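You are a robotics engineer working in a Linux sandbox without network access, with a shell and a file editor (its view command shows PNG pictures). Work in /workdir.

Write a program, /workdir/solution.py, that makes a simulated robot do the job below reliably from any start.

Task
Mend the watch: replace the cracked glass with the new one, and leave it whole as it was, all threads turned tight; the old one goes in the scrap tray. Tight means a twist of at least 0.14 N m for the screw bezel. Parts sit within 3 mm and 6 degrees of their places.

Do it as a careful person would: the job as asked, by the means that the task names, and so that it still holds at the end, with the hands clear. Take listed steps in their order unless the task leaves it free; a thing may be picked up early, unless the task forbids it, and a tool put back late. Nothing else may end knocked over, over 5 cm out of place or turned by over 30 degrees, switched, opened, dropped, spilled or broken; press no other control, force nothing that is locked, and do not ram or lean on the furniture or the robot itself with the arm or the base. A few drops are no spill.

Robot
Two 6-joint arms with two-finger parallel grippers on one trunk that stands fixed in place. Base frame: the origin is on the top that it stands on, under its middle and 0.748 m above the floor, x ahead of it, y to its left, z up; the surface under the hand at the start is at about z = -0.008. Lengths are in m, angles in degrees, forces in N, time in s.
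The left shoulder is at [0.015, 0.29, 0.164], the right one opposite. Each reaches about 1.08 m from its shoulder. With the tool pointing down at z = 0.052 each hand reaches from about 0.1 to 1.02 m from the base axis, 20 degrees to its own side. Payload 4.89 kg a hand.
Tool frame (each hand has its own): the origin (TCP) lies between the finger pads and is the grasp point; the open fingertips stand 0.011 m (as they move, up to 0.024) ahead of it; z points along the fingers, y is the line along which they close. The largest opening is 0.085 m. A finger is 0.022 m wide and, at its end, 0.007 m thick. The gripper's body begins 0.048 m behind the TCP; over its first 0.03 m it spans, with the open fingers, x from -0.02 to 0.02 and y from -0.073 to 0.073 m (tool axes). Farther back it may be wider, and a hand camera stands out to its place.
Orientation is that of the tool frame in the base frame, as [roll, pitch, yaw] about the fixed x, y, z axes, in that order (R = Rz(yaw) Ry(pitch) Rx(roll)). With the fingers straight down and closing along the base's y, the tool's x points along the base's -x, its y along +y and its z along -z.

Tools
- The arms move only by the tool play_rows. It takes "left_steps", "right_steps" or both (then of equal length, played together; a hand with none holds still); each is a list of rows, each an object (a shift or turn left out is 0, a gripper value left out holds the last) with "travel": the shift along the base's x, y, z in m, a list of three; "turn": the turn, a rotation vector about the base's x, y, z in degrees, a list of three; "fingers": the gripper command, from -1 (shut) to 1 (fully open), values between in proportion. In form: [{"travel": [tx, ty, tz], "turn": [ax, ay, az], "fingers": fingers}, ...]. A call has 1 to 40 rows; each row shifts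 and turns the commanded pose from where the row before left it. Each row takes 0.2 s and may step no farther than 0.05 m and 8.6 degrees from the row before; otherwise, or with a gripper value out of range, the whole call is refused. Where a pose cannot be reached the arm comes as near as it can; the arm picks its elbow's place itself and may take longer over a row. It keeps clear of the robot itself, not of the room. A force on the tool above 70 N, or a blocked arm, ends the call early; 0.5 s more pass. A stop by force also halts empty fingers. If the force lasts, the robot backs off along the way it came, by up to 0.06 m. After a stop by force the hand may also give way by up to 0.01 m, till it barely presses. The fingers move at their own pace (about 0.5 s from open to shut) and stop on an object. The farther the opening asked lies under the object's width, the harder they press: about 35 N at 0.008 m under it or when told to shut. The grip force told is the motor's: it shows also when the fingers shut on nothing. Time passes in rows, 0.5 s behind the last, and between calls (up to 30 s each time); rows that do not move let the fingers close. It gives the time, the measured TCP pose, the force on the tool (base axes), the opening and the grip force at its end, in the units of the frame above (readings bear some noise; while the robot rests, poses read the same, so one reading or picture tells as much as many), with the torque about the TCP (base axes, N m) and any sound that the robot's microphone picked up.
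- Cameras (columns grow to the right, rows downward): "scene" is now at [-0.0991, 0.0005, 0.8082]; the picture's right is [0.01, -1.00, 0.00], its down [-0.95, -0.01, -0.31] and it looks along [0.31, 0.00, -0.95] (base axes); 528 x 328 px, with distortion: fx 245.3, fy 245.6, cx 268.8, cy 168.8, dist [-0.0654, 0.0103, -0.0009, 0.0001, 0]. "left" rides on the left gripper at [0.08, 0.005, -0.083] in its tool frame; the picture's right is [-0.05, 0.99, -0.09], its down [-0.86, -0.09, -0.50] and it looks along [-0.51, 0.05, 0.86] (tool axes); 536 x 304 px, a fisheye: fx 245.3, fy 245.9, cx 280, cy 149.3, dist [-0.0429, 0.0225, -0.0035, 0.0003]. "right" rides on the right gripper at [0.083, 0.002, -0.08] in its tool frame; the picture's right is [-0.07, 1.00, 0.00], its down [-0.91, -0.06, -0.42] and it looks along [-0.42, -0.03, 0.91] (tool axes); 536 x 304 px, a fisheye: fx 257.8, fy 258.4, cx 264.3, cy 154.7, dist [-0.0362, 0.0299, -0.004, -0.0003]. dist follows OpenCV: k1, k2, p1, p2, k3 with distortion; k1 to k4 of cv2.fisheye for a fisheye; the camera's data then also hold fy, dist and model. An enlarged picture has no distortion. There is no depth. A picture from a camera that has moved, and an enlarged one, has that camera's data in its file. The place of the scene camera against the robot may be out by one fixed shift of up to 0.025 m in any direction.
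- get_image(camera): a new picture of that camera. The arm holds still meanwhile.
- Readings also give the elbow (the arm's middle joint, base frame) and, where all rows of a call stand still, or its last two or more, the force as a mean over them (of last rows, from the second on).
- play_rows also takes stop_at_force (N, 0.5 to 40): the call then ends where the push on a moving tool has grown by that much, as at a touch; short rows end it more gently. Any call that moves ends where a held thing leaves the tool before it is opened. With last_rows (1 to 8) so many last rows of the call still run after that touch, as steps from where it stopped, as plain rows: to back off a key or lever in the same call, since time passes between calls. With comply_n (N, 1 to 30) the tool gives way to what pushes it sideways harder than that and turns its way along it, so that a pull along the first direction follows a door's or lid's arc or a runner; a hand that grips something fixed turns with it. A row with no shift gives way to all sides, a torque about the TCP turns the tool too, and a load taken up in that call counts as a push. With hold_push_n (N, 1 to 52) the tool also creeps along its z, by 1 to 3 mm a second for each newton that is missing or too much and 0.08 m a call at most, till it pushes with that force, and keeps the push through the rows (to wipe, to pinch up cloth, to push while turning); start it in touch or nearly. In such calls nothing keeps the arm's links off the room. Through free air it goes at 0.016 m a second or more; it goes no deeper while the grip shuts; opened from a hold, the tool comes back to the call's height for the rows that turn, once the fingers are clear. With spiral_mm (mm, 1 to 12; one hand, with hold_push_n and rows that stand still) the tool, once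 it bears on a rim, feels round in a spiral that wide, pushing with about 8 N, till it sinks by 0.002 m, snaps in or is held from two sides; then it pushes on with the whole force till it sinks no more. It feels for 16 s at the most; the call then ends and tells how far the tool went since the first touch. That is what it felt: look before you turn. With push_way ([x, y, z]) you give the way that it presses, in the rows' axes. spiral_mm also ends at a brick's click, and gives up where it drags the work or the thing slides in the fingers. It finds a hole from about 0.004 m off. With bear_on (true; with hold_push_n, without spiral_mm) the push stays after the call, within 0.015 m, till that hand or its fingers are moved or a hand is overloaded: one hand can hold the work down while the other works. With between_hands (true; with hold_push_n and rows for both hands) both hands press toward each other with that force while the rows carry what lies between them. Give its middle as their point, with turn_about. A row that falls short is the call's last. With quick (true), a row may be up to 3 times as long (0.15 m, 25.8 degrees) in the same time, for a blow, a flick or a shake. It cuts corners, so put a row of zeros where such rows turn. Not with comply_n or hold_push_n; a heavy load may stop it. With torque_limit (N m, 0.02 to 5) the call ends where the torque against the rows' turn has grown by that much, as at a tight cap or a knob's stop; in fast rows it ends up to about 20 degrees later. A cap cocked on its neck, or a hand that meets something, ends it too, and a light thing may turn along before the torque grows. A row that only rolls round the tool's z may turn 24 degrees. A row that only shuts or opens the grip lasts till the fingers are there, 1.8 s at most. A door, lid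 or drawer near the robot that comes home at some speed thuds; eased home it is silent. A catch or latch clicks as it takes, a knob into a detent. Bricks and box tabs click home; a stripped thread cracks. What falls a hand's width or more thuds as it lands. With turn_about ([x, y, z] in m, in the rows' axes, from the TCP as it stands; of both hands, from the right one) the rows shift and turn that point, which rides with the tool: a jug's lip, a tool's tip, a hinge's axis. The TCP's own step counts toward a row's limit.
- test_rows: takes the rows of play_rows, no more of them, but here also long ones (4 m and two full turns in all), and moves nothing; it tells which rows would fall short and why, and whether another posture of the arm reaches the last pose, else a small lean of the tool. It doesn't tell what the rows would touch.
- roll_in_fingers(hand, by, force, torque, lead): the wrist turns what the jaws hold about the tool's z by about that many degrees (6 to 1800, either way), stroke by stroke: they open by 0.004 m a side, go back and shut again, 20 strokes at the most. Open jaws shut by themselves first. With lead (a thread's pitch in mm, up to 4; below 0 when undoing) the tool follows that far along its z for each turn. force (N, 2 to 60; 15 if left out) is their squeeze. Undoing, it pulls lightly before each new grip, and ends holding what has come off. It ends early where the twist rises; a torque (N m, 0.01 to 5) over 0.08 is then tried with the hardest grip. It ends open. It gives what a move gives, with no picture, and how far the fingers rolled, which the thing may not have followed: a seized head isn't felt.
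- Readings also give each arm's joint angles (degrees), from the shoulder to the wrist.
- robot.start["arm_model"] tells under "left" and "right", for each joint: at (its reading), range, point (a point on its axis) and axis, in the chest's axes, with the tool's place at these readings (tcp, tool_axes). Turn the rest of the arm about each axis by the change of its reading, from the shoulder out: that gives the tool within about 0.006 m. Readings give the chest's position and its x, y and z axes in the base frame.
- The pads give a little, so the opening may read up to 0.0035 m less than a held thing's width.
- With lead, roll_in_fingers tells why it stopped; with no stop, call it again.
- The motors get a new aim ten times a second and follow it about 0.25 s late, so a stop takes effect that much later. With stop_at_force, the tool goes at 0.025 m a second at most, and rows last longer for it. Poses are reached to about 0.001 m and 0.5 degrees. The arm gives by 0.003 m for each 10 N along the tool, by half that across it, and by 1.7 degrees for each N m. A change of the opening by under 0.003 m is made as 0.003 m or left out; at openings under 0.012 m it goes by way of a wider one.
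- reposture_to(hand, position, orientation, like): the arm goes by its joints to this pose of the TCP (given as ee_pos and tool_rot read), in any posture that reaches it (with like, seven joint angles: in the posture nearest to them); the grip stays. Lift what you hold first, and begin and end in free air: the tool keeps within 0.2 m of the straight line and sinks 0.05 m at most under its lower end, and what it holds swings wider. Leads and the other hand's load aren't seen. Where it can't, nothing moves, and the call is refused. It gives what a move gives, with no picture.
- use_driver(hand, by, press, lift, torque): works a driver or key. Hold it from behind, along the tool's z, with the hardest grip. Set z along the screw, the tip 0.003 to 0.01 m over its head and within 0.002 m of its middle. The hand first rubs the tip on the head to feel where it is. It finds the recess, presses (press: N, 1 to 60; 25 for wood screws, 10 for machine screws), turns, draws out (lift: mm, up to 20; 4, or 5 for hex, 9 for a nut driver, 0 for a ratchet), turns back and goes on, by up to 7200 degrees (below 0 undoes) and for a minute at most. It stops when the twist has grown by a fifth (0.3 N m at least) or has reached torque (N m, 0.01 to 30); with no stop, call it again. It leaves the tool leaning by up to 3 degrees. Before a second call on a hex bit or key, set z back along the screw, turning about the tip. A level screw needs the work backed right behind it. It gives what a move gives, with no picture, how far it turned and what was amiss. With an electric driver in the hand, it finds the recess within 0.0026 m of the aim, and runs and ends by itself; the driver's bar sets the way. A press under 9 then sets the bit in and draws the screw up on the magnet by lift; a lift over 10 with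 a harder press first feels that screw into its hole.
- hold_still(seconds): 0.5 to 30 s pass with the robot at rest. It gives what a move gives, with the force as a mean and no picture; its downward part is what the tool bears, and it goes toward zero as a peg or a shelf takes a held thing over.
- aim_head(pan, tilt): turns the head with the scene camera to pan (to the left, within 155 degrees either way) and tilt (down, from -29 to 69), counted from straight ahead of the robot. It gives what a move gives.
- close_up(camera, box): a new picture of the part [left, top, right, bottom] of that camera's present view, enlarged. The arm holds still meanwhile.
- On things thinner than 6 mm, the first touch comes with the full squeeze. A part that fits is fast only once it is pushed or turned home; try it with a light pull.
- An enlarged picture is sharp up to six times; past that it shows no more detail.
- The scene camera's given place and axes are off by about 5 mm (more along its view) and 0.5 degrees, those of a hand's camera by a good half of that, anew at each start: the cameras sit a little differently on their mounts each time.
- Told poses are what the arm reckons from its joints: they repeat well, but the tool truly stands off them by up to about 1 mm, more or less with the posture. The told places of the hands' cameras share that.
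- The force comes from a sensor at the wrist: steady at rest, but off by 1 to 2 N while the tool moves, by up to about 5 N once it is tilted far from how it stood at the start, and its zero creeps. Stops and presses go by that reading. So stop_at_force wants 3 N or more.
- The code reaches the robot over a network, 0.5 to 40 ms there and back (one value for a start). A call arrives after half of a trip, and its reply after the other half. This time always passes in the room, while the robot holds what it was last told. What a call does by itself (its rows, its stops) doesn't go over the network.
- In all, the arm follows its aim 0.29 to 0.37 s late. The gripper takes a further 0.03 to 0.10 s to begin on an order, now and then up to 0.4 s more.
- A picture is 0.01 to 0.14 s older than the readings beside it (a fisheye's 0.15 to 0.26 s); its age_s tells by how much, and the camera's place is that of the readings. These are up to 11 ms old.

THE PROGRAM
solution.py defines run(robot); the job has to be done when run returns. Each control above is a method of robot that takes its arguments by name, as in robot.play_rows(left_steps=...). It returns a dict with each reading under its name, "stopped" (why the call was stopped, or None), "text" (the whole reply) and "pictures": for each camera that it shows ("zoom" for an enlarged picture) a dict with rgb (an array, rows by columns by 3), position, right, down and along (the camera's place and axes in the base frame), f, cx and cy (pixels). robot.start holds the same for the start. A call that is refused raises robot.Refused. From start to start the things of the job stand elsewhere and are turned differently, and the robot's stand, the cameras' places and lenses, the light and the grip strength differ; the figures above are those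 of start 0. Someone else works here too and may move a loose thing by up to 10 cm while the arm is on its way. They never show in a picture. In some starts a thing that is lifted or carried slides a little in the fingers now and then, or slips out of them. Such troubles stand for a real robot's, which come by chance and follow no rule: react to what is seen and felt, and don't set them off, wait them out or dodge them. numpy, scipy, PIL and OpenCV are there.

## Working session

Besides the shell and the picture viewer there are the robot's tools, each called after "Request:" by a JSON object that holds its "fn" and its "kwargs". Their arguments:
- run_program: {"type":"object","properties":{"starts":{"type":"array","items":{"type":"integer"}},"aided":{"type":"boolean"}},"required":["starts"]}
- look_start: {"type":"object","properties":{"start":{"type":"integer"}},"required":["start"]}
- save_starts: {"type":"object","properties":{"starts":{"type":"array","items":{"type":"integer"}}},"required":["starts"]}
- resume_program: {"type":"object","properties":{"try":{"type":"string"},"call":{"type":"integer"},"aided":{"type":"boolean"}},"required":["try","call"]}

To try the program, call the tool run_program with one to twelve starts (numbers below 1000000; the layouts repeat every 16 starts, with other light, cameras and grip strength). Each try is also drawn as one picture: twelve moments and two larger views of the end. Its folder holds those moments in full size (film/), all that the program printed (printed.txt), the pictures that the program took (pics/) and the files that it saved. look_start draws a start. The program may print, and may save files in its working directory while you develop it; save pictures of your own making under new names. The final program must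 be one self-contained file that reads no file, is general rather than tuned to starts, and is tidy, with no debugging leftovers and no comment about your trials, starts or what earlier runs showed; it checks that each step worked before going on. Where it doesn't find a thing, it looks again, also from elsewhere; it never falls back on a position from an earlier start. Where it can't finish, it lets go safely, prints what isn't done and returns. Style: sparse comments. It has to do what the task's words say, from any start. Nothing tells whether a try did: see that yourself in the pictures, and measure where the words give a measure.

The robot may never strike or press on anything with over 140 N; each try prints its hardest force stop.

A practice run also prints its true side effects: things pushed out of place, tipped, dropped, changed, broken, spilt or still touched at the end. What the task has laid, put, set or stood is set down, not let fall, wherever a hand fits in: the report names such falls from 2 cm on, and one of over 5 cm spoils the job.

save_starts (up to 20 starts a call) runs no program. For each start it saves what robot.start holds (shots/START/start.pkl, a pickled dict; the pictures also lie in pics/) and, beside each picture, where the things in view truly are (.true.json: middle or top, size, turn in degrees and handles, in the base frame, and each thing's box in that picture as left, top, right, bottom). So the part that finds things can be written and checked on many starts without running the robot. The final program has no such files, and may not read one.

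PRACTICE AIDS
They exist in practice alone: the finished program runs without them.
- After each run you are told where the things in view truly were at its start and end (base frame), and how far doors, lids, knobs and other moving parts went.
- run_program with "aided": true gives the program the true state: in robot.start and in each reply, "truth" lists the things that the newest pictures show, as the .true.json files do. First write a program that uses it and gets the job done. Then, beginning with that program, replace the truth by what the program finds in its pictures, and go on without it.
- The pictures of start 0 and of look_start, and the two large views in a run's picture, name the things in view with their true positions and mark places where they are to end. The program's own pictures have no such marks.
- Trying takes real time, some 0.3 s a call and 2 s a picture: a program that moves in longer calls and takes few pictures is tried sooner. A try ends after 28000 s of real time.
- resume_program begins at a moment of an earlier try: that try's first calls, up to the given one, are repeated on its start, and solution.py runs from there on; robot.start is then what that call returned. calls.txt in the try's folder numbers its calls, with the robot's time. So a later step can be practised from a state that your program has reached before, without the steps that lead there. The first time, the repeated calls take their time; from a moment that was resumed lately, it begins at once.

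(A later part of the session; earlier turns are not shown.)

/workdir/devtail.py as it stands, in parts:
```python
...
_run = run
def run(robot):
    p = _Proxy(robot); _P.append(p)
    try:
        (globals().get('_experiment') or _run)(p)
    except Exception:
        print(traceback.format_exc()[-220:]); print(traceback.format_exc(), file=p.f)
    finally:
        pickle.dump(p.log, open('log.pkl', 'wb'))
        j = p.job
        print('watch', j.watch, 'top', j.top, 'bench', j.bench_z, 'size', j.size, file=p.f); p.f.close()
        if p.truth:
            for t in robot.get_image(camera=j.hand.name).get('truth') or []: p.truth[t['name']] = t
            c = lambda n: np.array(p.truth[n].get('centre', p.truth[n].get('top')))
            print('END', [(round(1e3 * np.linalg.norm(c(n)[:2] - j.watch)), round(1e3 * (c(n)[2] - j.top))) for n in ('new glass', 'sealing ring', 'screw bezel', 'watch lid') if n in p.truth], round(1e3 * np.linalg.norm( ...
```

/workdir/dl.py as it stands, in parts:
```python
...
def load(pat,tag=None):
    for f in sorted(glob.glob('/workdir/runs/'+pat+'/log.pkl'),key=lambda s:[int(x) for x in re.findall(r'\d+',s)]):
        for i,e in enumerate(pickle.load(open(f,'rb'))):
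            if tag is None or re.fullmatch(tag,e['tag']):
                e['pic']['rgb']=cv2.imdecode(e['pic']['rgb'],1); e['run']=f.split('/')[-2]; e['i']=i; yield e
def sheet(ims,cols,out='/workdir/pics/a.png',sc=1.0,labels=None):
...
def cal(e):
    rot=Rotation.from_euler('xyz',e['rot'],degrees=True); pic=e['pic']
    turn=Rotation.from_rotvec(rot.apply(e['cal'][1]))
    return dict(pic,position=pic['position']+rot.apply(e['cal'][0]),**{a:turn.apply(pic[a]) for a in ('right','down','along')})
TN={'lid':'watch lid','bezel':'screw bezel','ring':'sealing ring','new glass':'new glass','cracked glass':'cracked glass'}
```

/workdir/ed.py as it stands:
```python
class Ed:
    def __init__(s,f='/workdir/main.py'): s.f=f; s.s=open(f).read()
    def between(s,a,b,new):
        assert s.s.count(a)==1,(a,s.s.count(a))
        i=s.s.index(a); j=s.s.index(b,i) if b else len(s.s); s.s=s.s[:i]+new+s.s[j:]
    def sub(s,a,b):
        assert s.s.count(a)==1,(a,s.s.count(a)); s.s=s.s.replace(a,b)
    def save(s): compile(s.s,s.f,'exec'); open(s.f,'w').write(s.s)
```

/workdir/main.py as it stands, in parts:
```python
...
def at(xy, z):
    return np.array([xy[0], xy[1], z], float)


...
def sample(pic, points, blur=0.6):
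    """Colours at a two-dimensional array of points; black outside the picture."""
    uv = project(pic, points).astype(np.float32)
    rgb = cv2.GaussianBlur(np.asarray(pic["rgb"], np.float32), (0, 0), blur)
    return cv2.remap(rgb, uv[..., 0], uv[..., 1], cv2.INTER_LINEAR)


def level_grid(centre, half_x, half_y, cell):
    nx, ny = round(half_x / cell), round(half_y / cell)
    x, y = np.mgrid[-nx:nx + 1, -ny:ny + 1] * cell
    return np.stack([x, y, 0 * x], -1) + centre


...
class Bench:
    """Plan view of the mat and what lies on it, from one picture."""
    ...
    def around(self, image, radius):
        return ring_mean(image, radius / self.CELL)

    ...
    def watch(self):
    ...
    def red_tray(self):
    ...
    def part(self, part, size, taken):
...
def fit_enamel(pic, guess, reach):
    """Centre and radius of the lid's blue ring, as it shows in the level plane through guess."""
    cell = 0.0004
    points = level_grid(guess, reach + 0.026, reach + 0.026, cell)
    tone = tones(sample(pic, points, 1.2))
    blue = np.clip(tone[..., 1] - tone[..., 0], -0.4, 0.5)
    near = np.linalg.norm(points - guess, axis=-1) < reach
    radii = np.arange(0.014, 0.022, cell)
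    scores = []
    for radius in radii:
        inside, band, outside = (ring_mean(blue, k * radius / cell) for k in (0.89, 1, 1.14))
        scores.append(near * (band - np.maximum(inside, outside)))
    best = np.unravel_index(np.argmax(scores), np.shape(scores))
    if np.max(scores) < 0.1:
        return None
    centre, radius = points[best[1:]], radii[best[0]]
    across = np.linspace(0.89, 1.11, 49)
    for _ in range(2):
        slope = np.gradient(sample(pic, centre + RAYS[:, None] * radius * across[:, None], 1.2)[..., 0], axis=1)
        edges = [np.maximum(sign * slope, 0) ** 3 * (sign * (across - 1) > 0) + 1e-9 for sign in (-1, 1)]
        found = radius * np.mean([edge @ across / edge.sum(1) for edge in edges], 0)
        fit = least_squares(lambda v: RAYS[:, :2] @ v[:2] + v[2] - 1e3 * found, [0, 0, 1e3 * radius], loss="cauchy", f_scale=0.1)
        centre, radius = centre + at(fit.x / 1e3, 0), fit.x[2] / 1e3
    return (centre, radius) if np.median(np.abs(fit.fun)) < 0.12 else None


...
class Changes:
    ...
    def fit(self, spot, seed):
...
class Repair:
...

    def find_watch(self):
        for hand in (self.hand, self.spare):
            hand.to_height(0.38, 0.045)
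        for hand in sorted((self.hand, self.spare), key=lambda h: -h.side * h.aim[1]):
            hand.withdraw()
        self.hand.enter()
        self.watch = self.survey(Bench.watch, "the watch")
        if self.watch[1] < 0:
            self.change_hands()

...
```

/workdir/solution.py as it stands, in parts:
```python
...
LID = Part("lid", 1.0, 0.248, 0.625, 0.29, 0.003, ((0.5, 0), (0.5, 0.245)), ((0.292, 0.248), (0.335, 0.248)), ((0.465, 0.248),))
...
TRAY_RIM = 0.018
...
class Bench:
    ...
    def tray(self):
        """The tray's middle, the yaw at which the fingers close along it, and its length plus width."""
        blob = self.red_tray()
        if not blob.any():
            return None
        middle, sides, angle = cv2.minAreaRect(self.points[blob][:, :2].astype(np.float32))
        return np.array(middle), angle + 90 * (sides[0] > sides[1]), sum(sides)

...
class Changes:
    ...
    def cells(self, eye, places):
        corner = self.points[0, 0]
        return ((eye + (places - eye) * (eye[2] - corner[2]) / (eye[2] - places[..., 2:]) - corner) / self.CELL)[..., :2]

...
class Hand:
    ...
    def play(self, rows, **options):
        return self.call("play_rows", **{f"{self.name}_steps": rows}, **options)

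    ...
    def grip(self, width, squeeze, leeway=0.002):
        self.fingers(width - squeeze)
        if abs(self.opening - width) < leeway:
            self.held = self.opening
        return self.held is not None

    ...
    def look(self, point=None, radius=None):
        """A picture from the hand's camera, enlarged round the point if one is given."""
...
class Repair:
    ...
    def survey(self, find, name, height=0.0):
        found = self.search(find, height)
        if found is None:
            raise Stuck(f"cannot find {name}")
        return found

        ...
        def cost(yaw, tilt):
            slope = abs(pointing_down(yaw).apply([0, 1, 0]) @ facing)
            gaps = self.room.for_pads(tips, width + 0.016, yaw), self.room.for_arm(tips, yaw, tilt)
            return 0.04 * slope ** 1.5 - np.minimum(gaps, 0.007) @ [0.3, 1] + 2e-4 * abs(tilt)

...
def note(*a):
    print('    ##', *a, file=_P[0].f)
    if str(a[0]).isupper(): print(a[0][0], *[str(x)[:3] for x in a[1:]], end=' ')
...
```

View /workdir/runs/050_start215/film.png

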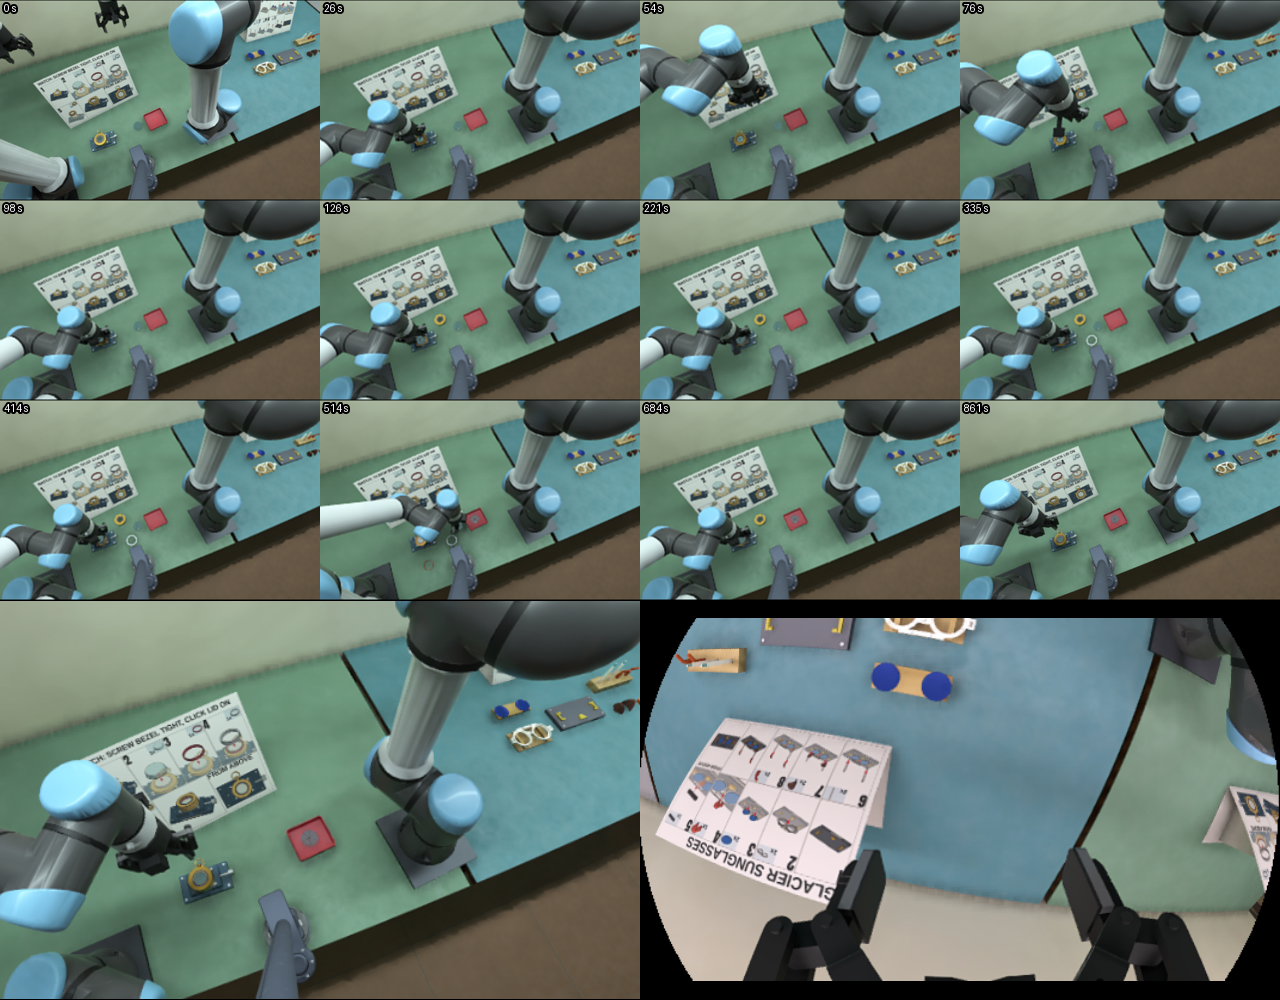

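```bash
cd /workdir; for s in 210 214 216 217; do echo "== $s"; grep "##" runs/050_start$s/trace.txt | sed 's/ *## //; s/  */ /g' | tr '\n' ';' | cut -c1-1300; echo; done; grep -h "rose to the torque" runs/050_start215/trace.txt | cut -c1-600
```

```text
== 210
SLIPPED lid;on bench lid [ 0.2045 -0.0367 -0.0011] 0.86 0.44;gauge new glass 0.2;gauge bezel -0.2;shift 4.6;shift 3.2;shift 4.5;shift 3.5;shift 4.6;shift 2.0;shift 1.3;shift 1.3;tray [ 0.1838 -0.187 ] 0.208 0.214;in tray 0.89;on bench new glass [ 0.1104 -0.0125 -0.0011] 0.7 0.45;in hand new glass [ 0. -0.2 0. ] 0.7;settle new glass 0.2 0.1;gauge new glass 0.1;on bench ring [ 0.0542 0.1598 -0.0011] 0.83 0.9;in hand ring [ 0. -0.2 0. ] 0.75;settle ring -0.0 -0.2;ring [0.2 0. 0. ] 0.85;on bench bezel [ 0.2462 0.2085 -0.0011] 0.74 0.62;in hand bezel [0.5 1. 0. ] 0.55;settle bezel 3.4 3.3;gauge bezel -0.2;on bench lid [ 0.206 -0.024 -0.0011] 0.86 0.43;on bench lid [ 0.1307 0.0016 -0.0011] 0.86 0.46;in hand lid [-0.7 -0.9 0. ] 0.83;settle lid -0.4 -0.6;gauge lid 0.1;snaps 20 1;

== 214
gauge new glass -0.1;gauge bezel -0.2;shift 6.3;shift 4.1;shift 3.0;shift 5.2;shift 4.8;shift 5.7;shift 4.8;shift 6.3;shift 2.6;shift 0.3;shift 0.0;tray [ 0.1154 -0.1106] 0.202 0.204;in tray 0.86;on bench new glass [ 0.1655 0.0713 -0.0002] 0.67 0.38;in hand new glass [-0.2 -0.2 0. ] 0.71;settle new glass 0.8 0.6;gauge new glass 0.1;on bench ring [ 0.0138 -0.185 -0.0002] 0.85 0.89;in hand ring [ 0. -0.7 0. ] 0.77;settle ring -0.3 -0.4;ring [-0.2 1. 0. ] 0.83;on bench bezel [ 0.1665 -0.0085 -0.0002] 0.67 0.54;in hand bezel [0.2 0. 0. ] 0.56;settle bezel 7.7 6.8;on bench bezel [ 2.065e-01 9.500e-02 -2.000e-04] 0.71 0.59;in hand bezel [0.7 0. 0. ] 0.6;settle bezel 3.7 3.6;gauge bezel -0.1;on bench lid [ 2.055e-01 1.760e-01 -2.000e-04] 0.76 0.45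;in hand lid [0.5 0.2 0. ] 0.73;settle lid 1.4 1.2;gauge lid 0.0;snaps 20 1;

== 216
SLIPPED lid;on bench lid [ 0.2422 0.0533 -0.0067] 0.45 0.74;fallen lid 1.02 [201. -32. 4.] [-0.04 -0.08 1. ];R 0;on bench lid [ 0.0608 -0.2085 -0.0067] 0.88 0.46;gauge new glass -0.0;gauge bezel -0.4;shift 0.3;shift 0.3;tray [ 0.1804 -0.1482] 0.175 0.195;in tray 0.85;on bench new glass [ 0.1377 0.0028 -0.0067] 0.6 0.38;in hand new glass [ 0.5 -0.2 0. ] 0.64;settle new glass 0.0 -0.1;gauge new glass -0.1;on bench ring [ 0.2305 0.0962 -0.0067] 0.81 0.87;in hand ring [-1. -0.2 0. ] 0.72;settle ring -0.6 -0.6;ring [-1. 0.5 0. ] 0.84;on bench bezel [ 0.0462 -0.1678 -0.0067] 0.7 0.51;in hand bezel [2.6 0.5 0. ] 0.41;on bench bezel [ 0.2625 -0.0795 -0.0067] 0.68 0.51;SLIPPED bezel;on bench bezel [ 0.2601 -0.0754 -0.0067] 0.69 0.5;in hand bezel [-0.2 0. 0. ] 0.55;settle bezel 3.3 3.3;gauge bezel -0.4;on bench lid [ 0.222 0.0078 -0.0067] 0.87 0.47;SLIPPED lid;on bench lid [ 0.1839 0.0922 -0.0067] 0.57 0.37;in hand lid [-3.5 1.2 0. ] 0.33;on bench lid [ 0.2397 0.0666 -0.0067] 0.87 0.49;in hand lid [ 0.5 -0.2 0. ] 0.81;settle lid 2.0 1.7;gauge lid -0.1;snaps 20 1;

== 217
gauge new glass -0.2;gauge bezel -0.3;SLIPPED bezel;on bench bezel [ 0.296 0.0809 -0.0104] 0.44 0.48;fallen bezel 0.81 [318. 190. -4.] [0.01 0.06 1. ];R 0;on bench bezel [ 0.071 0.151 -0.0104] 0.68 0.5;shift 4.3;shift 5.6;shift 4.8;shift 1.0;shift 1.0;tray [ 0.1703 -0.1379] 0.187 0.214;in tray 0.86;on bench new glass [ 0.284 -0.0094 -0.0104] 0.66 0.37;in hand new glass [0.2 0. 0. ] 0.67;settle new glass 0.5 -0.4;gauge new glass -0.0;on bench ring [ 0.2138 -0.0087 -0.0104] 0.8 0.87;in hand ring [ 0. -0.2 0. ] 0.75;settle ring -0.5 -1.6;ring [-0.7 0. 0. ] 0.87;on bench bezel [ 0.3175 0.0795 -0.0104] 0.7 0.52;in hand bezel [ 1. -1. 0.]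 0.47;settle bezel 4.3 4.2;gauge bezel -0.3;on bench lid [ 0.1335 -0.0005 -0.0104] 0.87 0.45;in hand lid [ 0. -0.2 0. ] 0.84;settle lid 1.5 1.0;gauge lid -0.3;snaps 20 1;

474 put_on/move/deliver/tighten_bezel/turn_bezel roll {'by': 540, 'force': 20, 'lead': 1.0, 'torque': 0.2} t776 l [191.3, 141.4, 48.6] [-179.3, 0.0, 117.7] F [-0.1, -1.1, 0.6] Tz -0.01 op 65.5 0.0 STOP ['fingers rolled: 213.0', 'strokes: 4', 'stopped: the twist at the wrist rose to the torque asked for']
```

```bash
cd /workdir; cat > t17.py <<'E'
from dl import *
import main as M, collections
M.note=lambda *a: None
S={}
pk=M.Bench.peak
def peak(s,score,h):
    r=pk(s,score,h); S['r']=r; return r
M.Bench.peak=peak
T=collections.defaultdict(list);F=collections.defaultdict(list)
for e in load('050_*','.*search:(left|right)'):
    if e['size'] is None or e['pos'][2]<0.15: continue
    B=M.Bench(cal(e),e['bench'])
    base=[(e['watch'],0.02),((0.06,0.42),0.15),((0.06,-0.42),0.15)]
    for P in (M.GLASS,M.LID,M.BEZEL,M.RING):
        t=e['truth'].get(TN[P.name])
        if not t or e['run'].endswith('215'): continue
        c=np.array(t['centre'][:2])
        if np.linalg.norm(c-e['watch'])>0.05:
            B.part(P,e['size'],base); pl,sc=S['r']
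            T[P.name].append((round(float(sc),2) if np.linalg.norm(pl-c)<0.012 else -1,e['run'][-3:]))
        B.part(P,e['size'],base+[(c,0.04)]); pl,sc=S['r']; F[P.name].append((round(float(sc),2),e['run'][-3:]))
for k in T: print(k,len(T[k]),'true low',sorted(T[k])[:8],'\n   false high',sorted(F[k])[-5:])
E
python t17.py
```

```text
new glass 85 true low [(0.46, '219'), (0.48, '219'), (0.49, '219'), (0.51, '219'), (0.51, '219'), (0.51, '219'), (0.55, '219'), (0.78, '211')] 
   false high [(0.43, '208'), (0.43, '213'), (0.44, '208'), (0.44, '213'), (0.45, '213')]
lid 53 true low [(0.62, '216'), (0.92, '214'), (0.93, '214'), (0.93, '214'), (0.93, '214'), (0.94, '219'), (0.94, '219'), (0.94, '219')] 
   false high [(0.57, '210'), (0.61, '214'), (0.68, '214'), (0.99, '216'), (0.99, '216')]
bezel 36 true low [(0.93, '213'), (0.93, '213'), (0.94, '213'), (0.96, '216'), (0.97, '210'), (0.97, '211'), (0.97, '216'), (0.98, '209')] 
   false high [(0.25, '214'), (0.25, '214'), (0.26, '208'), (0.99, '217'), (1.0, '217')]
ring 23 true low [(0.8, '210'), (0.82, '210'), (0.82, '211'), (0.84, '209'), (0.84, '213'), (0.85, '211'), (0.85, '217'), (0.86, '214')] 
   false high [(0.24, '209'), (0.24, '216'), (0.24, '216'), (0.24, '217'), (0.25, '209')]
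```

```bash
cd /workdir; cat > t18.py <<'E'
from dl import *
import main as M, collections, pickle
M.note=lambda *a: None
out=[];seen=collections.Counter()
for e in load('0*','.*(search|survey):(left|right)'):
    if e.get('size') is None or e['pos'][2]<0.15: continue
    t=e['truth'].get('new glass')
    if not t: continue
    c=np.array(t['centre'][:2])
    if np.linalg.norm(c-e['watch'])<0.05: continue
    key=(e['run'].split('_')[1],tuple((e['pos']*20).round()),round(e['rot'][2]/30),'fit_glass' in e['tag'])
    seen[key]+=1
    if seen[key]>1: continue
    out.append(e)
print(len(out),len({e['run'].split('_')[1] for e in out}))
pickle.dump(out,open('/tmp/glass.pkl','wb'))
E
python t18.py; cat > t19.py <<'E'
from dl import *
import main as M
S={}
pk=M.Bench.peak
def peak(s,score,h):
    r=pk(s,score,h); S['r']=r; return r
M.Bench.peak=peak
T=[];F=[]
def crop(e,xy):
    return np.uint8(M.sample(cal(e),M.level_grid(M.at(xy,e['bench']+0.006),0.06,0.06,0.0008)))
for e in pickle.load(open('/tmp/glass.pkl','rb')):
    B=M.Bench(cal(e),e['bench']); c=np.array(e['truth']['new glass']['centre'][:2])
    base=[(e['watch'],0.02),((0.06,0.42),0.15),((0.06,-0.42),0.15)]
    B.part(M.GLASS,e['size'],base); pl,sc=S['r']
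    T.append((round(float(sc),2) if np.linalg.norm(pl-c)<0.012 else -1,e['run'][9:],crop(e,c)))
    B.part(M.GLASS,e['size'],base+[(c,0.04)]); pl,sc=S['r']; F.append((round(float(sc),2),e['run'][9:],crop(e,pl)))
T.sort(key=lambda x:x[0]);F.sort(key=lambda x:-x[0])
L=T[:16]+F[:8]
sheet([x[2] for x in L],8,labels=['%s %s'%x[:2] for x in L])
E
python t19.py
```

```text
102 28
```

View /workdir/pics/a.png

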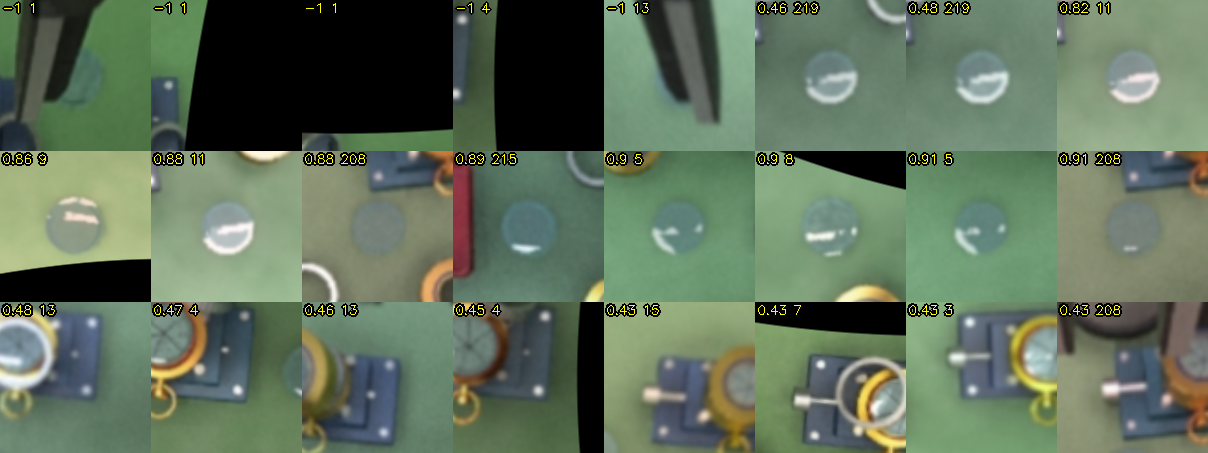

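```bash
cd /workdir; cat > e1.py <<'E'
from ed import Ed
e=Ed()
e.sub('''wall = middle = thing & (blue - red > 0.04) & (bright > -0.4)''','''glare = (bright > 0.2) & (blue - red > -0.15)
            wall = middle = thing & (blue - red > 0.03) & (bright > -0.4) | glare''')
e.sub('''self.around(self.mat, radius + 0.008)''','''self.around(self.mat, radius + 0.008) ** 2''')
e.sub('''return place if score > 0.45 else None''','''return place if score > 0.42 else None''')
e.save()
E
python e1.py; python t19.py; python t17.py
```

```text
new glass 85 true low [(0.81, '208'), (0.85, '208'), (0.86, '208'), (0.86, '208'), (0.89, '208'), (0.89, '208'), (0.9, '208'), (0.92, '216')] 
   false high [(0.22, '219'), (0.22, '219'), (0.23, '219'), (0.23, '219'), (0.23, '219')]
lid 53 true low [(0.38, '216'), (0.88, '214'), (0.89, '214'), (0.89, '219'), (0.89, '219'), (0.89, '219'), (0.89, '219'), (0.9, '214')] 
   false high [(0.57, '210'), (0.61, '214'), (0.68, '214'), (0.98, '216'), (0.98, '216')]
bezel 36 true low [(0.93, '213'), (0.93, '213'), (0.94, '213'), (0.96, '216'), (0.97, '210'), (0.97, '211'), (0.97, '216'), (0.98, '209')] 
   false high [(0.18, '214'), (0.18, '219'), (0.2, '217'), (0.99, '217'), (1.0, '217')]
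ring 23 true low [(0.75, '210'), (0.77, '210'), (0.79, '214'), (0.8, '211'), (0.8, '214'), (0.82, '209'), (0.83, '211'), (0.84, '213')] 
   false high [(0.16, '209'), (0.16, '209'), (0.16, '209'), (0.16, '216'), (0.16, '216')]
```

View /workdir/pics/a.png

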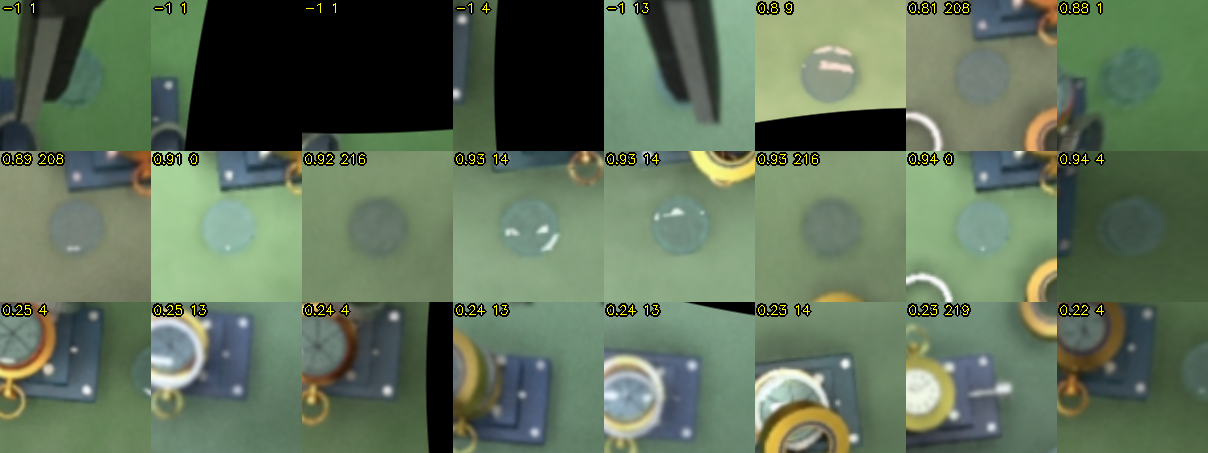

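```bash
cd /workdir; cat > t20.py <<'E'
from dl import *
import main as M, collections, inspect
M.note=lambda *a: None
S={}
pk=M.Bench.peak
def peak(s,score,h):
    r=pk(s,score,h); S['r']=r
    sc=score.copy(); sc[np.linalg.norm(s.points[...,:2]-s.points[np.unravel_index(score.argmax(),score.shape)][:2],axis=-1)<0.05]=0; S['f']=sc.max(); return r
M.Bench.peak=peak
src=inspect.getsource(M.fit_enamel).replace("    if np.max(scores) < 0.1:","    S['e']=np.max(scores); S['res']=9\n    if np.max(scores) < 0.1:").replace("    return (centre, radius) if","    S['res']=np.median(np.abs(fit.fun))\n    return (centre, radius) if")
M.S=S; exec(src,M.__dict__)
runs={}
for f in sorted(glob.glob('runs/0*/log.pkl')):
    r=f.split('/')[1]
    if any('find_watch' in e['tag'] for e in pickle.load(open(f,'rb'))): runs[r.split('_')[1]]=r
for s,r in runs.items():
    es=list(load(r)); e=[x for x in es if 'find_watch' in x['tag']][0]; last=es[-1]
    B=M.Bench(e['pic'],-0.005); B.watch(); w=(S['r'][1],S['f'])
    blob=B.red_tray(); red=np.percentile(B.tone[blob,0],10) if blob.any() else 0
    en=[]
    for x in es:
        if x['tag']=='measure_watch:zoom':
            M.fit_enamel(x['pic'],M.at(last['watch'],last['top']),0.025); en.append((S['e'],S['res']))
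    en=np.array(en).reshape(-1,2)
    print(s[5:],'w %.2f/%.2f'%w,'red %.2f'%red,'en',len(en),'%.2f %.2f'%(en[:,0].min(initial=9),en[:,1].max(initial=0)),end=' | ')
E
python t20.py; echo; for k in "on bench new" "on bench bezel" "on bench lid" "in hand bezel" "in hand new" "## ring" ; do echo "$k: $(grep -h "$k" runs/050_*/trace.txt | sed 's/.*\] //' | tr ' \n' '/ ')"; done;  grep -h "gauge" runs/050_*/trace.txt | grep "##" | awk '{print $3, $NF}' | sort | uniq -c | tr '\n' ';' | sed 's/  */ /g'
```

```text
0 w 0.36/0.25 red 0.81 en 6 0.07 9.00 | 1 w 0.41/0.26 red 0.85 en 5 0.34 0.02 | 10 w 0.97/0.33 red 0.83 en 6 0.09 9.00 | 12 w 0.99/0.39 red 0.87 en 5 0.27 0.02 | 13 w 0.83/0.31 red 0.79 en 5 0.24 0.02 | 14 w 0.86/0.35 red 0.85 en 5 0.26 0.02 | 15 w 1.00/0.35 red 0.82 en 7 0.08 9.00 | 3 w 1.00/0.39 red 0.75 en 6 0.08 9.00 | 5 w 1.00/0.35 red 0.82 en 6 0.10 9.00 | 6 w 0.57/0.29 red 0.86 en 5 0.32 0.02 | 8 w 0.85/0.39 red 0.88 en 5 0.26 0.07 | 9 w 1.00/0.34 red 0.89 en 6 0.17 0.27 | 11 w 1.00/0.11 red 0.67 en 5 0.45 0.01 | 2 w 1.00/0.39 red 0.91 en 5 0.17 0.02 | 7 w 0.97/0.39 red 0.92 en 5 0.16 0.18 | 4 w 0.87/0.31 red 0.84 en 5 0.34 0.02 | 208 w 0.32/0.24 red 0.83 en 5 0.21 0.02 | 209 w 0.44/0.29 red 0.85 en 5 0.21 0.37 | 210 w 1.00/0.36 red 0.99 en 5 0.25 0.02 | 211 w 1.00/0.36 red 0.84 en 5 0.14 0.02 | 212 w 0.86/0.36 red 0.83 en 5 0.32 0.04 | 213 w 1.00/0.35 red 0.77 en 6 0.06 9.00 | 214 w 0.55/0.31 red 0.76 en 5 0.18 0.03 | 215 w 1.00/0.34 red 0.87 en 5 0.42 0.02 | 216 w 0.95/0.39 red 0.77 en 6 0.15 0.25 | 217 w 1.00/0.38 red 0.86 en 5 0.24 0.03 | 218 w 0.98/0.32 red 0.78 en 5 0.17 0.32 | 219 w 0.99/0.07 red 0.78 en 5 0.33 0.03 | 
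on bench new: 0.65/0.41 0.69/0.43 0.7/0.45 0.72/0.44 0.61/0.38 0.71/0.44 0.67/0.38 0.6/0.36 0.6/0.38 0.66/0.37 0.65/0.4 0.65/0.39 
on bench bezel: 0.67/0.52 0.7/0.56 0.74/0.62 0.72/0.57 0.71/0.54 0.72/0.56 0.67/0.54 0.71/0.59 0.65/0.46 0.7/0.51 0.68/0.51 0.69/0.5 0.44/0.48 0.68/0.5 0.7/0.52 0.66/0.49 0.73/0.62 
on bench lid: 0.87/0.46 0.88/0.44 0.86/0.44 0.86/0.43 0.86/0.46 0.88/0.48 0.87/0.46 0.88/0.53 0.76/0.45 0.88/0.5 0.45/0.74 0.88/0.46 0.87/0.47 0.57/0.37 0.87/0.49 0.87/0.45 0.88/0.49 0.86/0.47 
in hand bezel: 0.54 0.57 0.55 0.58 0.6 0.55 0.56 0.6 0.58 0.41 0.55 0.47 0.56 0.61 
in hand new: 0.73 0.73 0.7 0.7 0.64 0.7 0.71 0.61 0.64 0.67 0.65 0.63 
## ring: 0.86 0.85 0.85 0.87 0.84 0.85 0.83 0.85 0.84 0.87 0.83 0.79 
 6 bezel -0.1; 8 bezel -0.2; 5 bezel -0.3; 4 bezel -0.4; 1 bezel 0.2; 1 lid -0.1; 4 lid -0.2; 1 lid -0.3; 4 lid 0.0; 1 lid 0.1; 1 lid 0.2; 6 new -0.0; 2 new -0.1; 3 new -0.2; 1 new -0.3; 5 new 0.1; 5 new 0.2; 2 new 0.3;
```

```bash
cd /workdir; cat > t21.py <<'E'
from dl import *
import main as M
S={}
pk=M.Bench.peak
def peak(s,score,h):
    S['s']=score; return pk(s,score,h)
M.Bench.peak=peak
ims=[]
for r in ('050_start208','050_start209','050_start216'):
    e=next(load(r,'.*find_watch.*')); B=M.Bench(e['pic'],-0.005); B.watch()
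    ims+=[np.uint8(M.sample(e['pic'],B.points)),np.uint8(B.mat*255),np.uint8(np.clip(S['s']*400,0,255))]
sheet(ims,3)
E
python t21.py
```

```text
(no output)
```

View /workdir/pics/a.png

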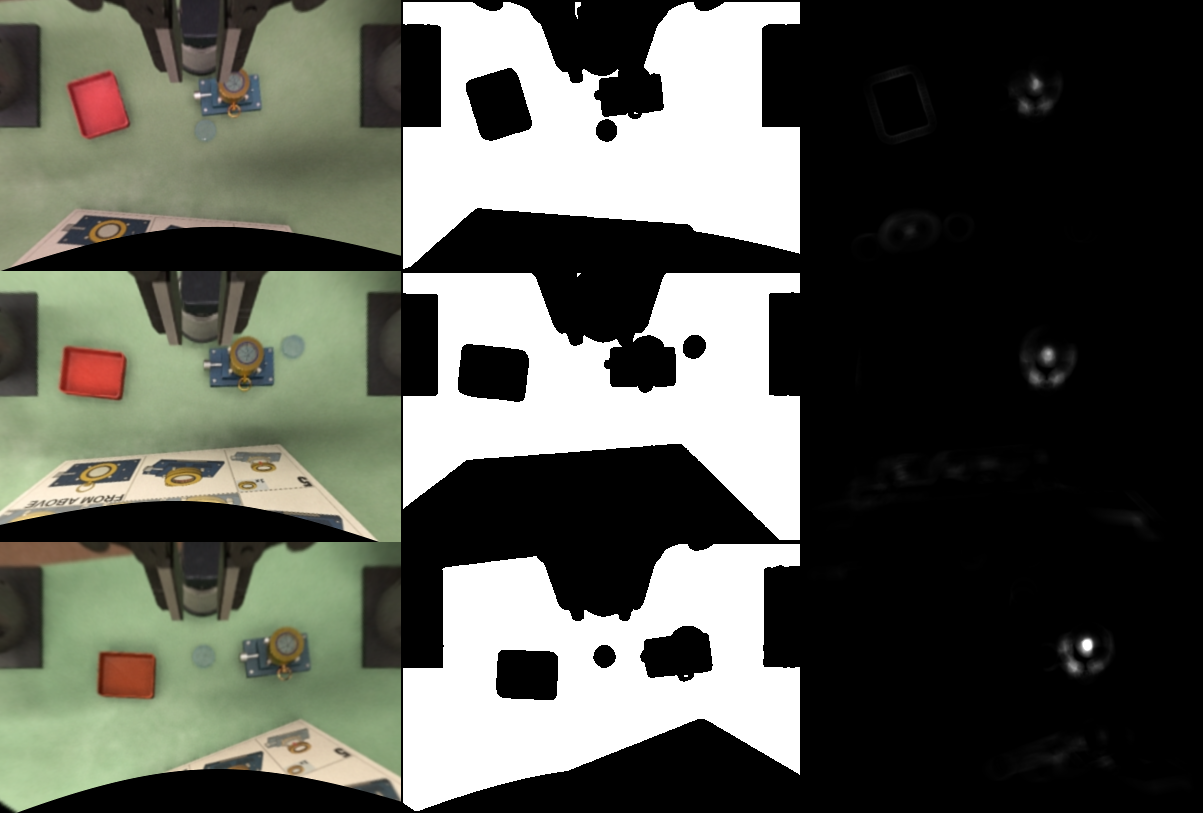

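```bash
cd /workdir; cat > e1.py <<'E'
from ed import Ed
e=Ed()
e.sub('''(self.around(gold, 0.026) * self''','''(self.around(gold, 0.026) ** 2 * self''')
e.sub('''return place if score > 0.15 else None''','''return place if score > 0.2 else None''')
e.save()
E
python e1.py; sed -i "s/if x\['tag'\]=='measure_watch:zoom'/if 0/; s/,'red %.2f'%red.*,end/,end/" t20.py; python t20.py; echo; grep -oh "heard[^']*" runs/050_*/trace.txt | sed 's/[0-9.]\+/N/g' | sort | uniq -c
cat > build.py <<'E'
import re
s=open('main.py').read()
s=''.join(l for l in s.splitlines(True) if not re.match(r'\s*note\(',l))
assert 'note(' not in s
compile(s,'s','exec'); open('solution.py','w').write(s); print(len(s.splitlines()),'lines; longest',max(map(len,s.splitlines())))
E
python build.py; python -m pyflakes solution.py 2>&1 | head; python - <<'E'
import re
s=open('/workdir/solution.py').read()
for n in set(re.findall(r'def (\w+)',s))|set(re.findall(r'^([A-Z_]+) =',s,re.M))|set(re.findall(r'self\.(\w+)',s)):
    if len(re.findall(r'\b'+n+r'\b',s))<2: print('unused',n)
print([ (i+1,len(l)) for i,l in enumerate(s.splitlines()) if len(l)>135])
E
```

```text
0 w 0.31/0.10 | 1 w 0.40/0.10 | 10 w 0.96/0.14 | 12 w 0.99/0.18 | 13 w 0.83/0.11 | 14 w 0.85/0.14 | 15 w 1.00/0.15 | 3 w 1.00/0.16 | 5 w 1.00/0.13 | 6 w 0.56/0.12 | 8 w 0.84/0.18 | 9 w 1.00/0.13 | 11 w 1.00/0.03 | 2 w 1.00/0.15 | 7 w 0.96/0.16 | 4 w 0.86/0.13 | 208 w 0.23/0.09 | 209 w 0.43/0.12 | 210 w 1.00/0.13 | 211 w 1.00/0.14 | 212 w 0.83/0.15 | 213 w 1.00/0.14 | 214 w 0.52/0.13 | 215 w 0.99/0.14 | 216 w 0.94/0.17 | 217 w 0.99/0.16 | 218 w 0.97/0.13 | 219 w 0.99/0.02 | 
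     12 heard: pop
     12 heard: snap
1112 lines; longest 140
python3.13: No module named pyflakes
unused run
[(365, 137), (600, 140), (916, 139), (995, 138)]
```

```bash
cd /workdir; cat > exp_w.py <<'E'
def _experiment(p):
    pk=Bench.peak
    def peak(s,score,h):
        r=pk(s,score,h); print((1e3*r[0]).round(), round(float(r[1]),2), end='; '); return r[0], 0
    Bench.peak=peak
    _run(p)
E
cat main.py devtail.py exp_w.py > solution.py
```

```text
(no output)
```

Request:
{"fn": "run_program", "kwargs": {"starts": [208,224,209], "aided": true}}

```text
start 208: the program crashed; ended at 39 s after 41 calls; force stops 0; side effects: none; picture: runs/051_start208/film.png
truly, at the start (base frame, m): new glass middle [0.167, 0.01, -0.003], turned -59.0 degrees; watch lid middle [0.097, 0.059, 0.033], turned -84.0 degrees; cracked glass middle [0.097, 0.059, 0.032], turned -84.0 degrees; scrap tray top [0.119, -0.2, -0.005], turned -163.0 degrees; leaflet middle [0.437, -0.044, 0.126], turned -95.0 degrees
truly, at the end (base frame, m): new glass middle [0.167, 0.01, -0.003], turned -59.0 degrees; watch lid middle [0.097, 0.059, 0.033], turned -84.0 degrees; cracked glass middle [0.097, 0.059, 0.032], turned -84.0 degrees; scrap tray top [0.119, -0.2, -0.005], turned -163.0 degrees; leaflet middle [0.437, -0.044, 0.126], turned -95.0 degrees; scrap tray middle [0.119, -0.2, 0.0], turned -163.0 degrees; white frame middle [0.3, -0.97, 0.012], turned -84.0 degrees; lens rest middle [0.408, -0.959, 0.002], turned -84.0 degrees; frame rest middle [0.298, -0.971, -0.001], turned -84.0 degrees
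[106.  59.] 0.23; [116.  64.] 0.17; [104.  54.] 0.24; [97. 60.] 0.41; [ 352. -159.] 0.12; Stopped: cannot find the watch. Not done: find the watch, measure it, find the new glass, take off the lid, unscrew the bezel, take off the ring, scrap the cracked glass, fit the new glass, fit the ring, screw the bezel tight, click the lid on.
Traceback (most recent call last):
  File "solution.py", line 1191, in run
    print('END', [(round(1e3 * np.linalg.norm(c(n)[:2] - j.watch)), round(1e3 * (c(n)[2] - j.top))) for n in ('new glass', 'sealing ring', 'screw bezel', 'watch lid') if n in p.truth], round(1e3 * np.linalg.norm((c('cracked glass') - c('scrap tray'))[:2])))
                                              ~~~~~~~~~^~~~~~~~~
TypeError: unsupported operand type(s) for -: 'float' and 'NoneType'

start 224: the program crashed; ended at 39 s after 41 calls; force stops 0; side effects: none; picture: runs/051_start224/film.png
truly, at the start (base frame, m): new glass middle [0.167, 0.01, -0.003], turned -59.0 degrees; sealing ring middle [0.097, 0.059, 0.031], turned -84.0 degrees; watch lid middle [0.097, 0.059, 0.033], turned -84.0 degrees; cracked glass middle [0.097, 0.059, 0.032], turned -84.0 degrees; scrap tray top [0.119, -0.2, -0.005], turned -163.0 degrees; leaflet middle [0.437, -0.044, 0.126], turned -95.0 degrees
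truly, at the end (base frame, m): new glass middle [0.167, 0.01, -0.003], turned -59.0 degrees; watch lid middle [0.097, 0.059, 0.033], turned -84.0 degrees; cracked glass middle [0.097, 0.059, 0.032], turned -84.0 degrees; scrap tray top [0.119, -0.2, -0.005], turned -163.0 degrees; leaflet middle [0.437, -0.044, 0.126], turned -95.0 degrees; scrap tray middle [0.119, -0.2, 0.0], turned -163.0 degrees; white frame middle [0.3, -0.97, 0.012], turned -84.0 degrees; lens rest middle [0.408, -0.959, 0.002], turned -84.0 degrees; frame rest middle [0.298, -0.971, -0.001], turned -84.0 degrees
[101.  58.] 0.32; [101.  61.] 0.12; [101.  51.] 0.34; [103.  61.] 0.55; [ 358. -158.] 0.12; Stopped: cannot find the watch. Not done: find the watch, measure it, find the new glass, take off the lid, unscrew the bezel, take off the ring, scrap the cracked glass, fit the new glass, fit the ring, screw the bezel tight, click the lid on.
Traceback (most recent call last):
  File "solution.py", line 1191, in run
    print('END', [(round(1e3 * np.linalg.norm(c(n)[:2] - j.watch)), round(1e3 * (c(n)[2] - j.top))) for n in ('new glass', 'sealing ring', 'screw bezel', 'watch lid') if n in p.truth], round(1e3 * np.linalg.norm((c('cracked glass') - c('scrap tray'))[:2])))
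                                              ~~~~~~~~~^~~~~~~~~
TypeError: unsupported operand type(s) for -: 'float' and 'NoneType'

start 209: the program crashed; ended at 42 s after 41 calls; force stops 0; side effects: none; picture: runs/051_start209/film.png
truly, at the start (base frame, m): new glass middle [0.066, 0.176, 0.004], turned -165.0 degrees; watch lid middle [0.106, 0.076, 0.041], turned -89.0 degrees; cracked glass middle [0.106, 0.076, 0.039], turned -89.0 degrees; scrap tray top [0.12, -0.207, 0.002], turned -96.0 degrees; leaflet middle [0.365, -0.05, 0.129], turned -86.0 degrees
truly, at the end (base frame, m): new glass middle [0.066, 0.176, 0.004], turned -165.0 degrees; watch lid middle [0.106, 0.076, 0.041], turned -89.0 degrees; cracked glass middle [0.106, 0.076, 0.039], turned -89.0 degrees; scrap tray top [0.12, -0.207, 0.002], turned -96.0 degrees; leaflet middle [0.365, -0.05, 0.129], turned -86.0 degrees; scrap tray middle [0.12, -0.207, 0.007], turned -96.0 degrees; lens rest middle [0.333, -0.964, 0.007], turned -89.0 degrees; white frame middle [0.225, -0.967, 0.02], turned -89.0 degrees; frame rest middle [0.223, -0.967, 0.006], turned -89.0 degrees
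[104.  80.] 0.43; [113.  79.] 0.16; [103.  84.] 0.21; [98. 76.] 0.47; [ 307. -182.] 0.1; Stopped: cannot find the watch. Not done: find the watch, measure it, find the new glass, take off the lid, unscrew the bezel, take off the ring, scrap the cracked glass, fit the new glass, fit the ring, screw the bezel tight, click the lid on.
Traceback (most recent call last):
  File "solution.py", line 1191, in run
    print('END', [(round(1e3 * np.linalg.norm(c(n)[:2] - j.watch)), round(1e3 * (c(n)[2] - j.top))) for n in ('new glass', 'sealing ring', 'screw bezel', 'watch lid') if n in p.truth], round(1e3 * np.linalg.norm((c('cracked glass') - c('scrap tray'))[:2])))
                                              ~~~~~~~~~^~~~~~~~~
TypeError: unsupported operand type(s) for -: 'float' and 'NoneType'
```

```bash
cd /workdir; sed -i 's/        if p.truth:/        if p.truth and j.watch is not None:/' devtail.py; cat > e1.py <<'E'
from ed import Ed
e=Ed()
e.sub('''        merit = sum(np.sqrt(ndimage.map_coordinates(cv2.GaussianBlur(np.maximum(new, 0), (0, 0), 20), self.cells(eye, spots).T, order=1))
                    for eye, _, new in self.views)
''','''        blurred = [(eye, cv2.GaussianBlur(np.maximum(new, 0), (0, 0), 20)) for eye, _, new in self.views]
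        merit = sum(np.sqrt(ndimage.map_coordinates(new, self.cells(eye, spots).T, order=1)) for eye, new in blurred)
''')
e.sub('''        def total(grip):
            yaw = grip[0]
            missed = sum(np.linalg.norm(where[:2] - xy[:2]) < 0.012 and abs((yaw - how + 90) % 180 - 90) < 20 for where, how in self.misses)
            return cost(*grip) + 0.015 * missed + 2e-5 * abs(yaw - self.hand.yaw * bool(self.hand.held))
''','''        missed = [yaw for where, yaw in self.misses if np.linalg.norm(where[:2] - xy[:2]) < 0.012]
        usual = self.hand.yaw if self.hand.held else 0

        def total(grip):
            return cost(*grip) + 0.015 * sum(skew(grip[0], yaw) < 20 for yaw in missed) + 2e-5 * abs(grip[0] - usual)
''')
e.sub('''max(abs((yaw - lengthwise + 90) % 180 - 90), 20)''','''max(skew(yaw, lengthwise), 20)''')
e.sub('''def pointing_down(''','''def skew(yaw, other):
    """The angle between two lines."""
    return abs((yaw - other + 90) % 180 - 90)


def pointing_down(''')
e.sub('''        hand.play([{"travel": step.tolist()} for step in np.diff(arc, axis=0)], hold_push_n=16 if part == LID else 12, push_way=[0, 0, -1])
''','''        rows = [{"travel": step.tolist()} for step in np.diff(arc, axis=0)]
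        hand.play(rows, hold_push_n=16 if part == LID else 12, push_way=[0, 0, -1])
''')
e.sub('''            middle, lengthwise, seen = Bench(hand.look(), self.bench_z + TRAY_RIM).tray() or self.survey(Bench.tray, "the tray", TRAY_RIM)
''','''            view = Bench(hand.look(), self.bench_z + TRAY_RIM)
            middle, lengthwise, seen = view.tray() or self.survey(Bench.tray, "the tray", TRAY_RIM)
''')
e.save()
E
python e1.py; python build.py; grep -n "truth\|open(\|pickle\|print(" solution.py
```

```text
1120 lines; longest 133
1116:        print("The watch is mended.")
1118:        print(f"Stopped: {trouble}. Not done: {', '.join(steps)}.")
```

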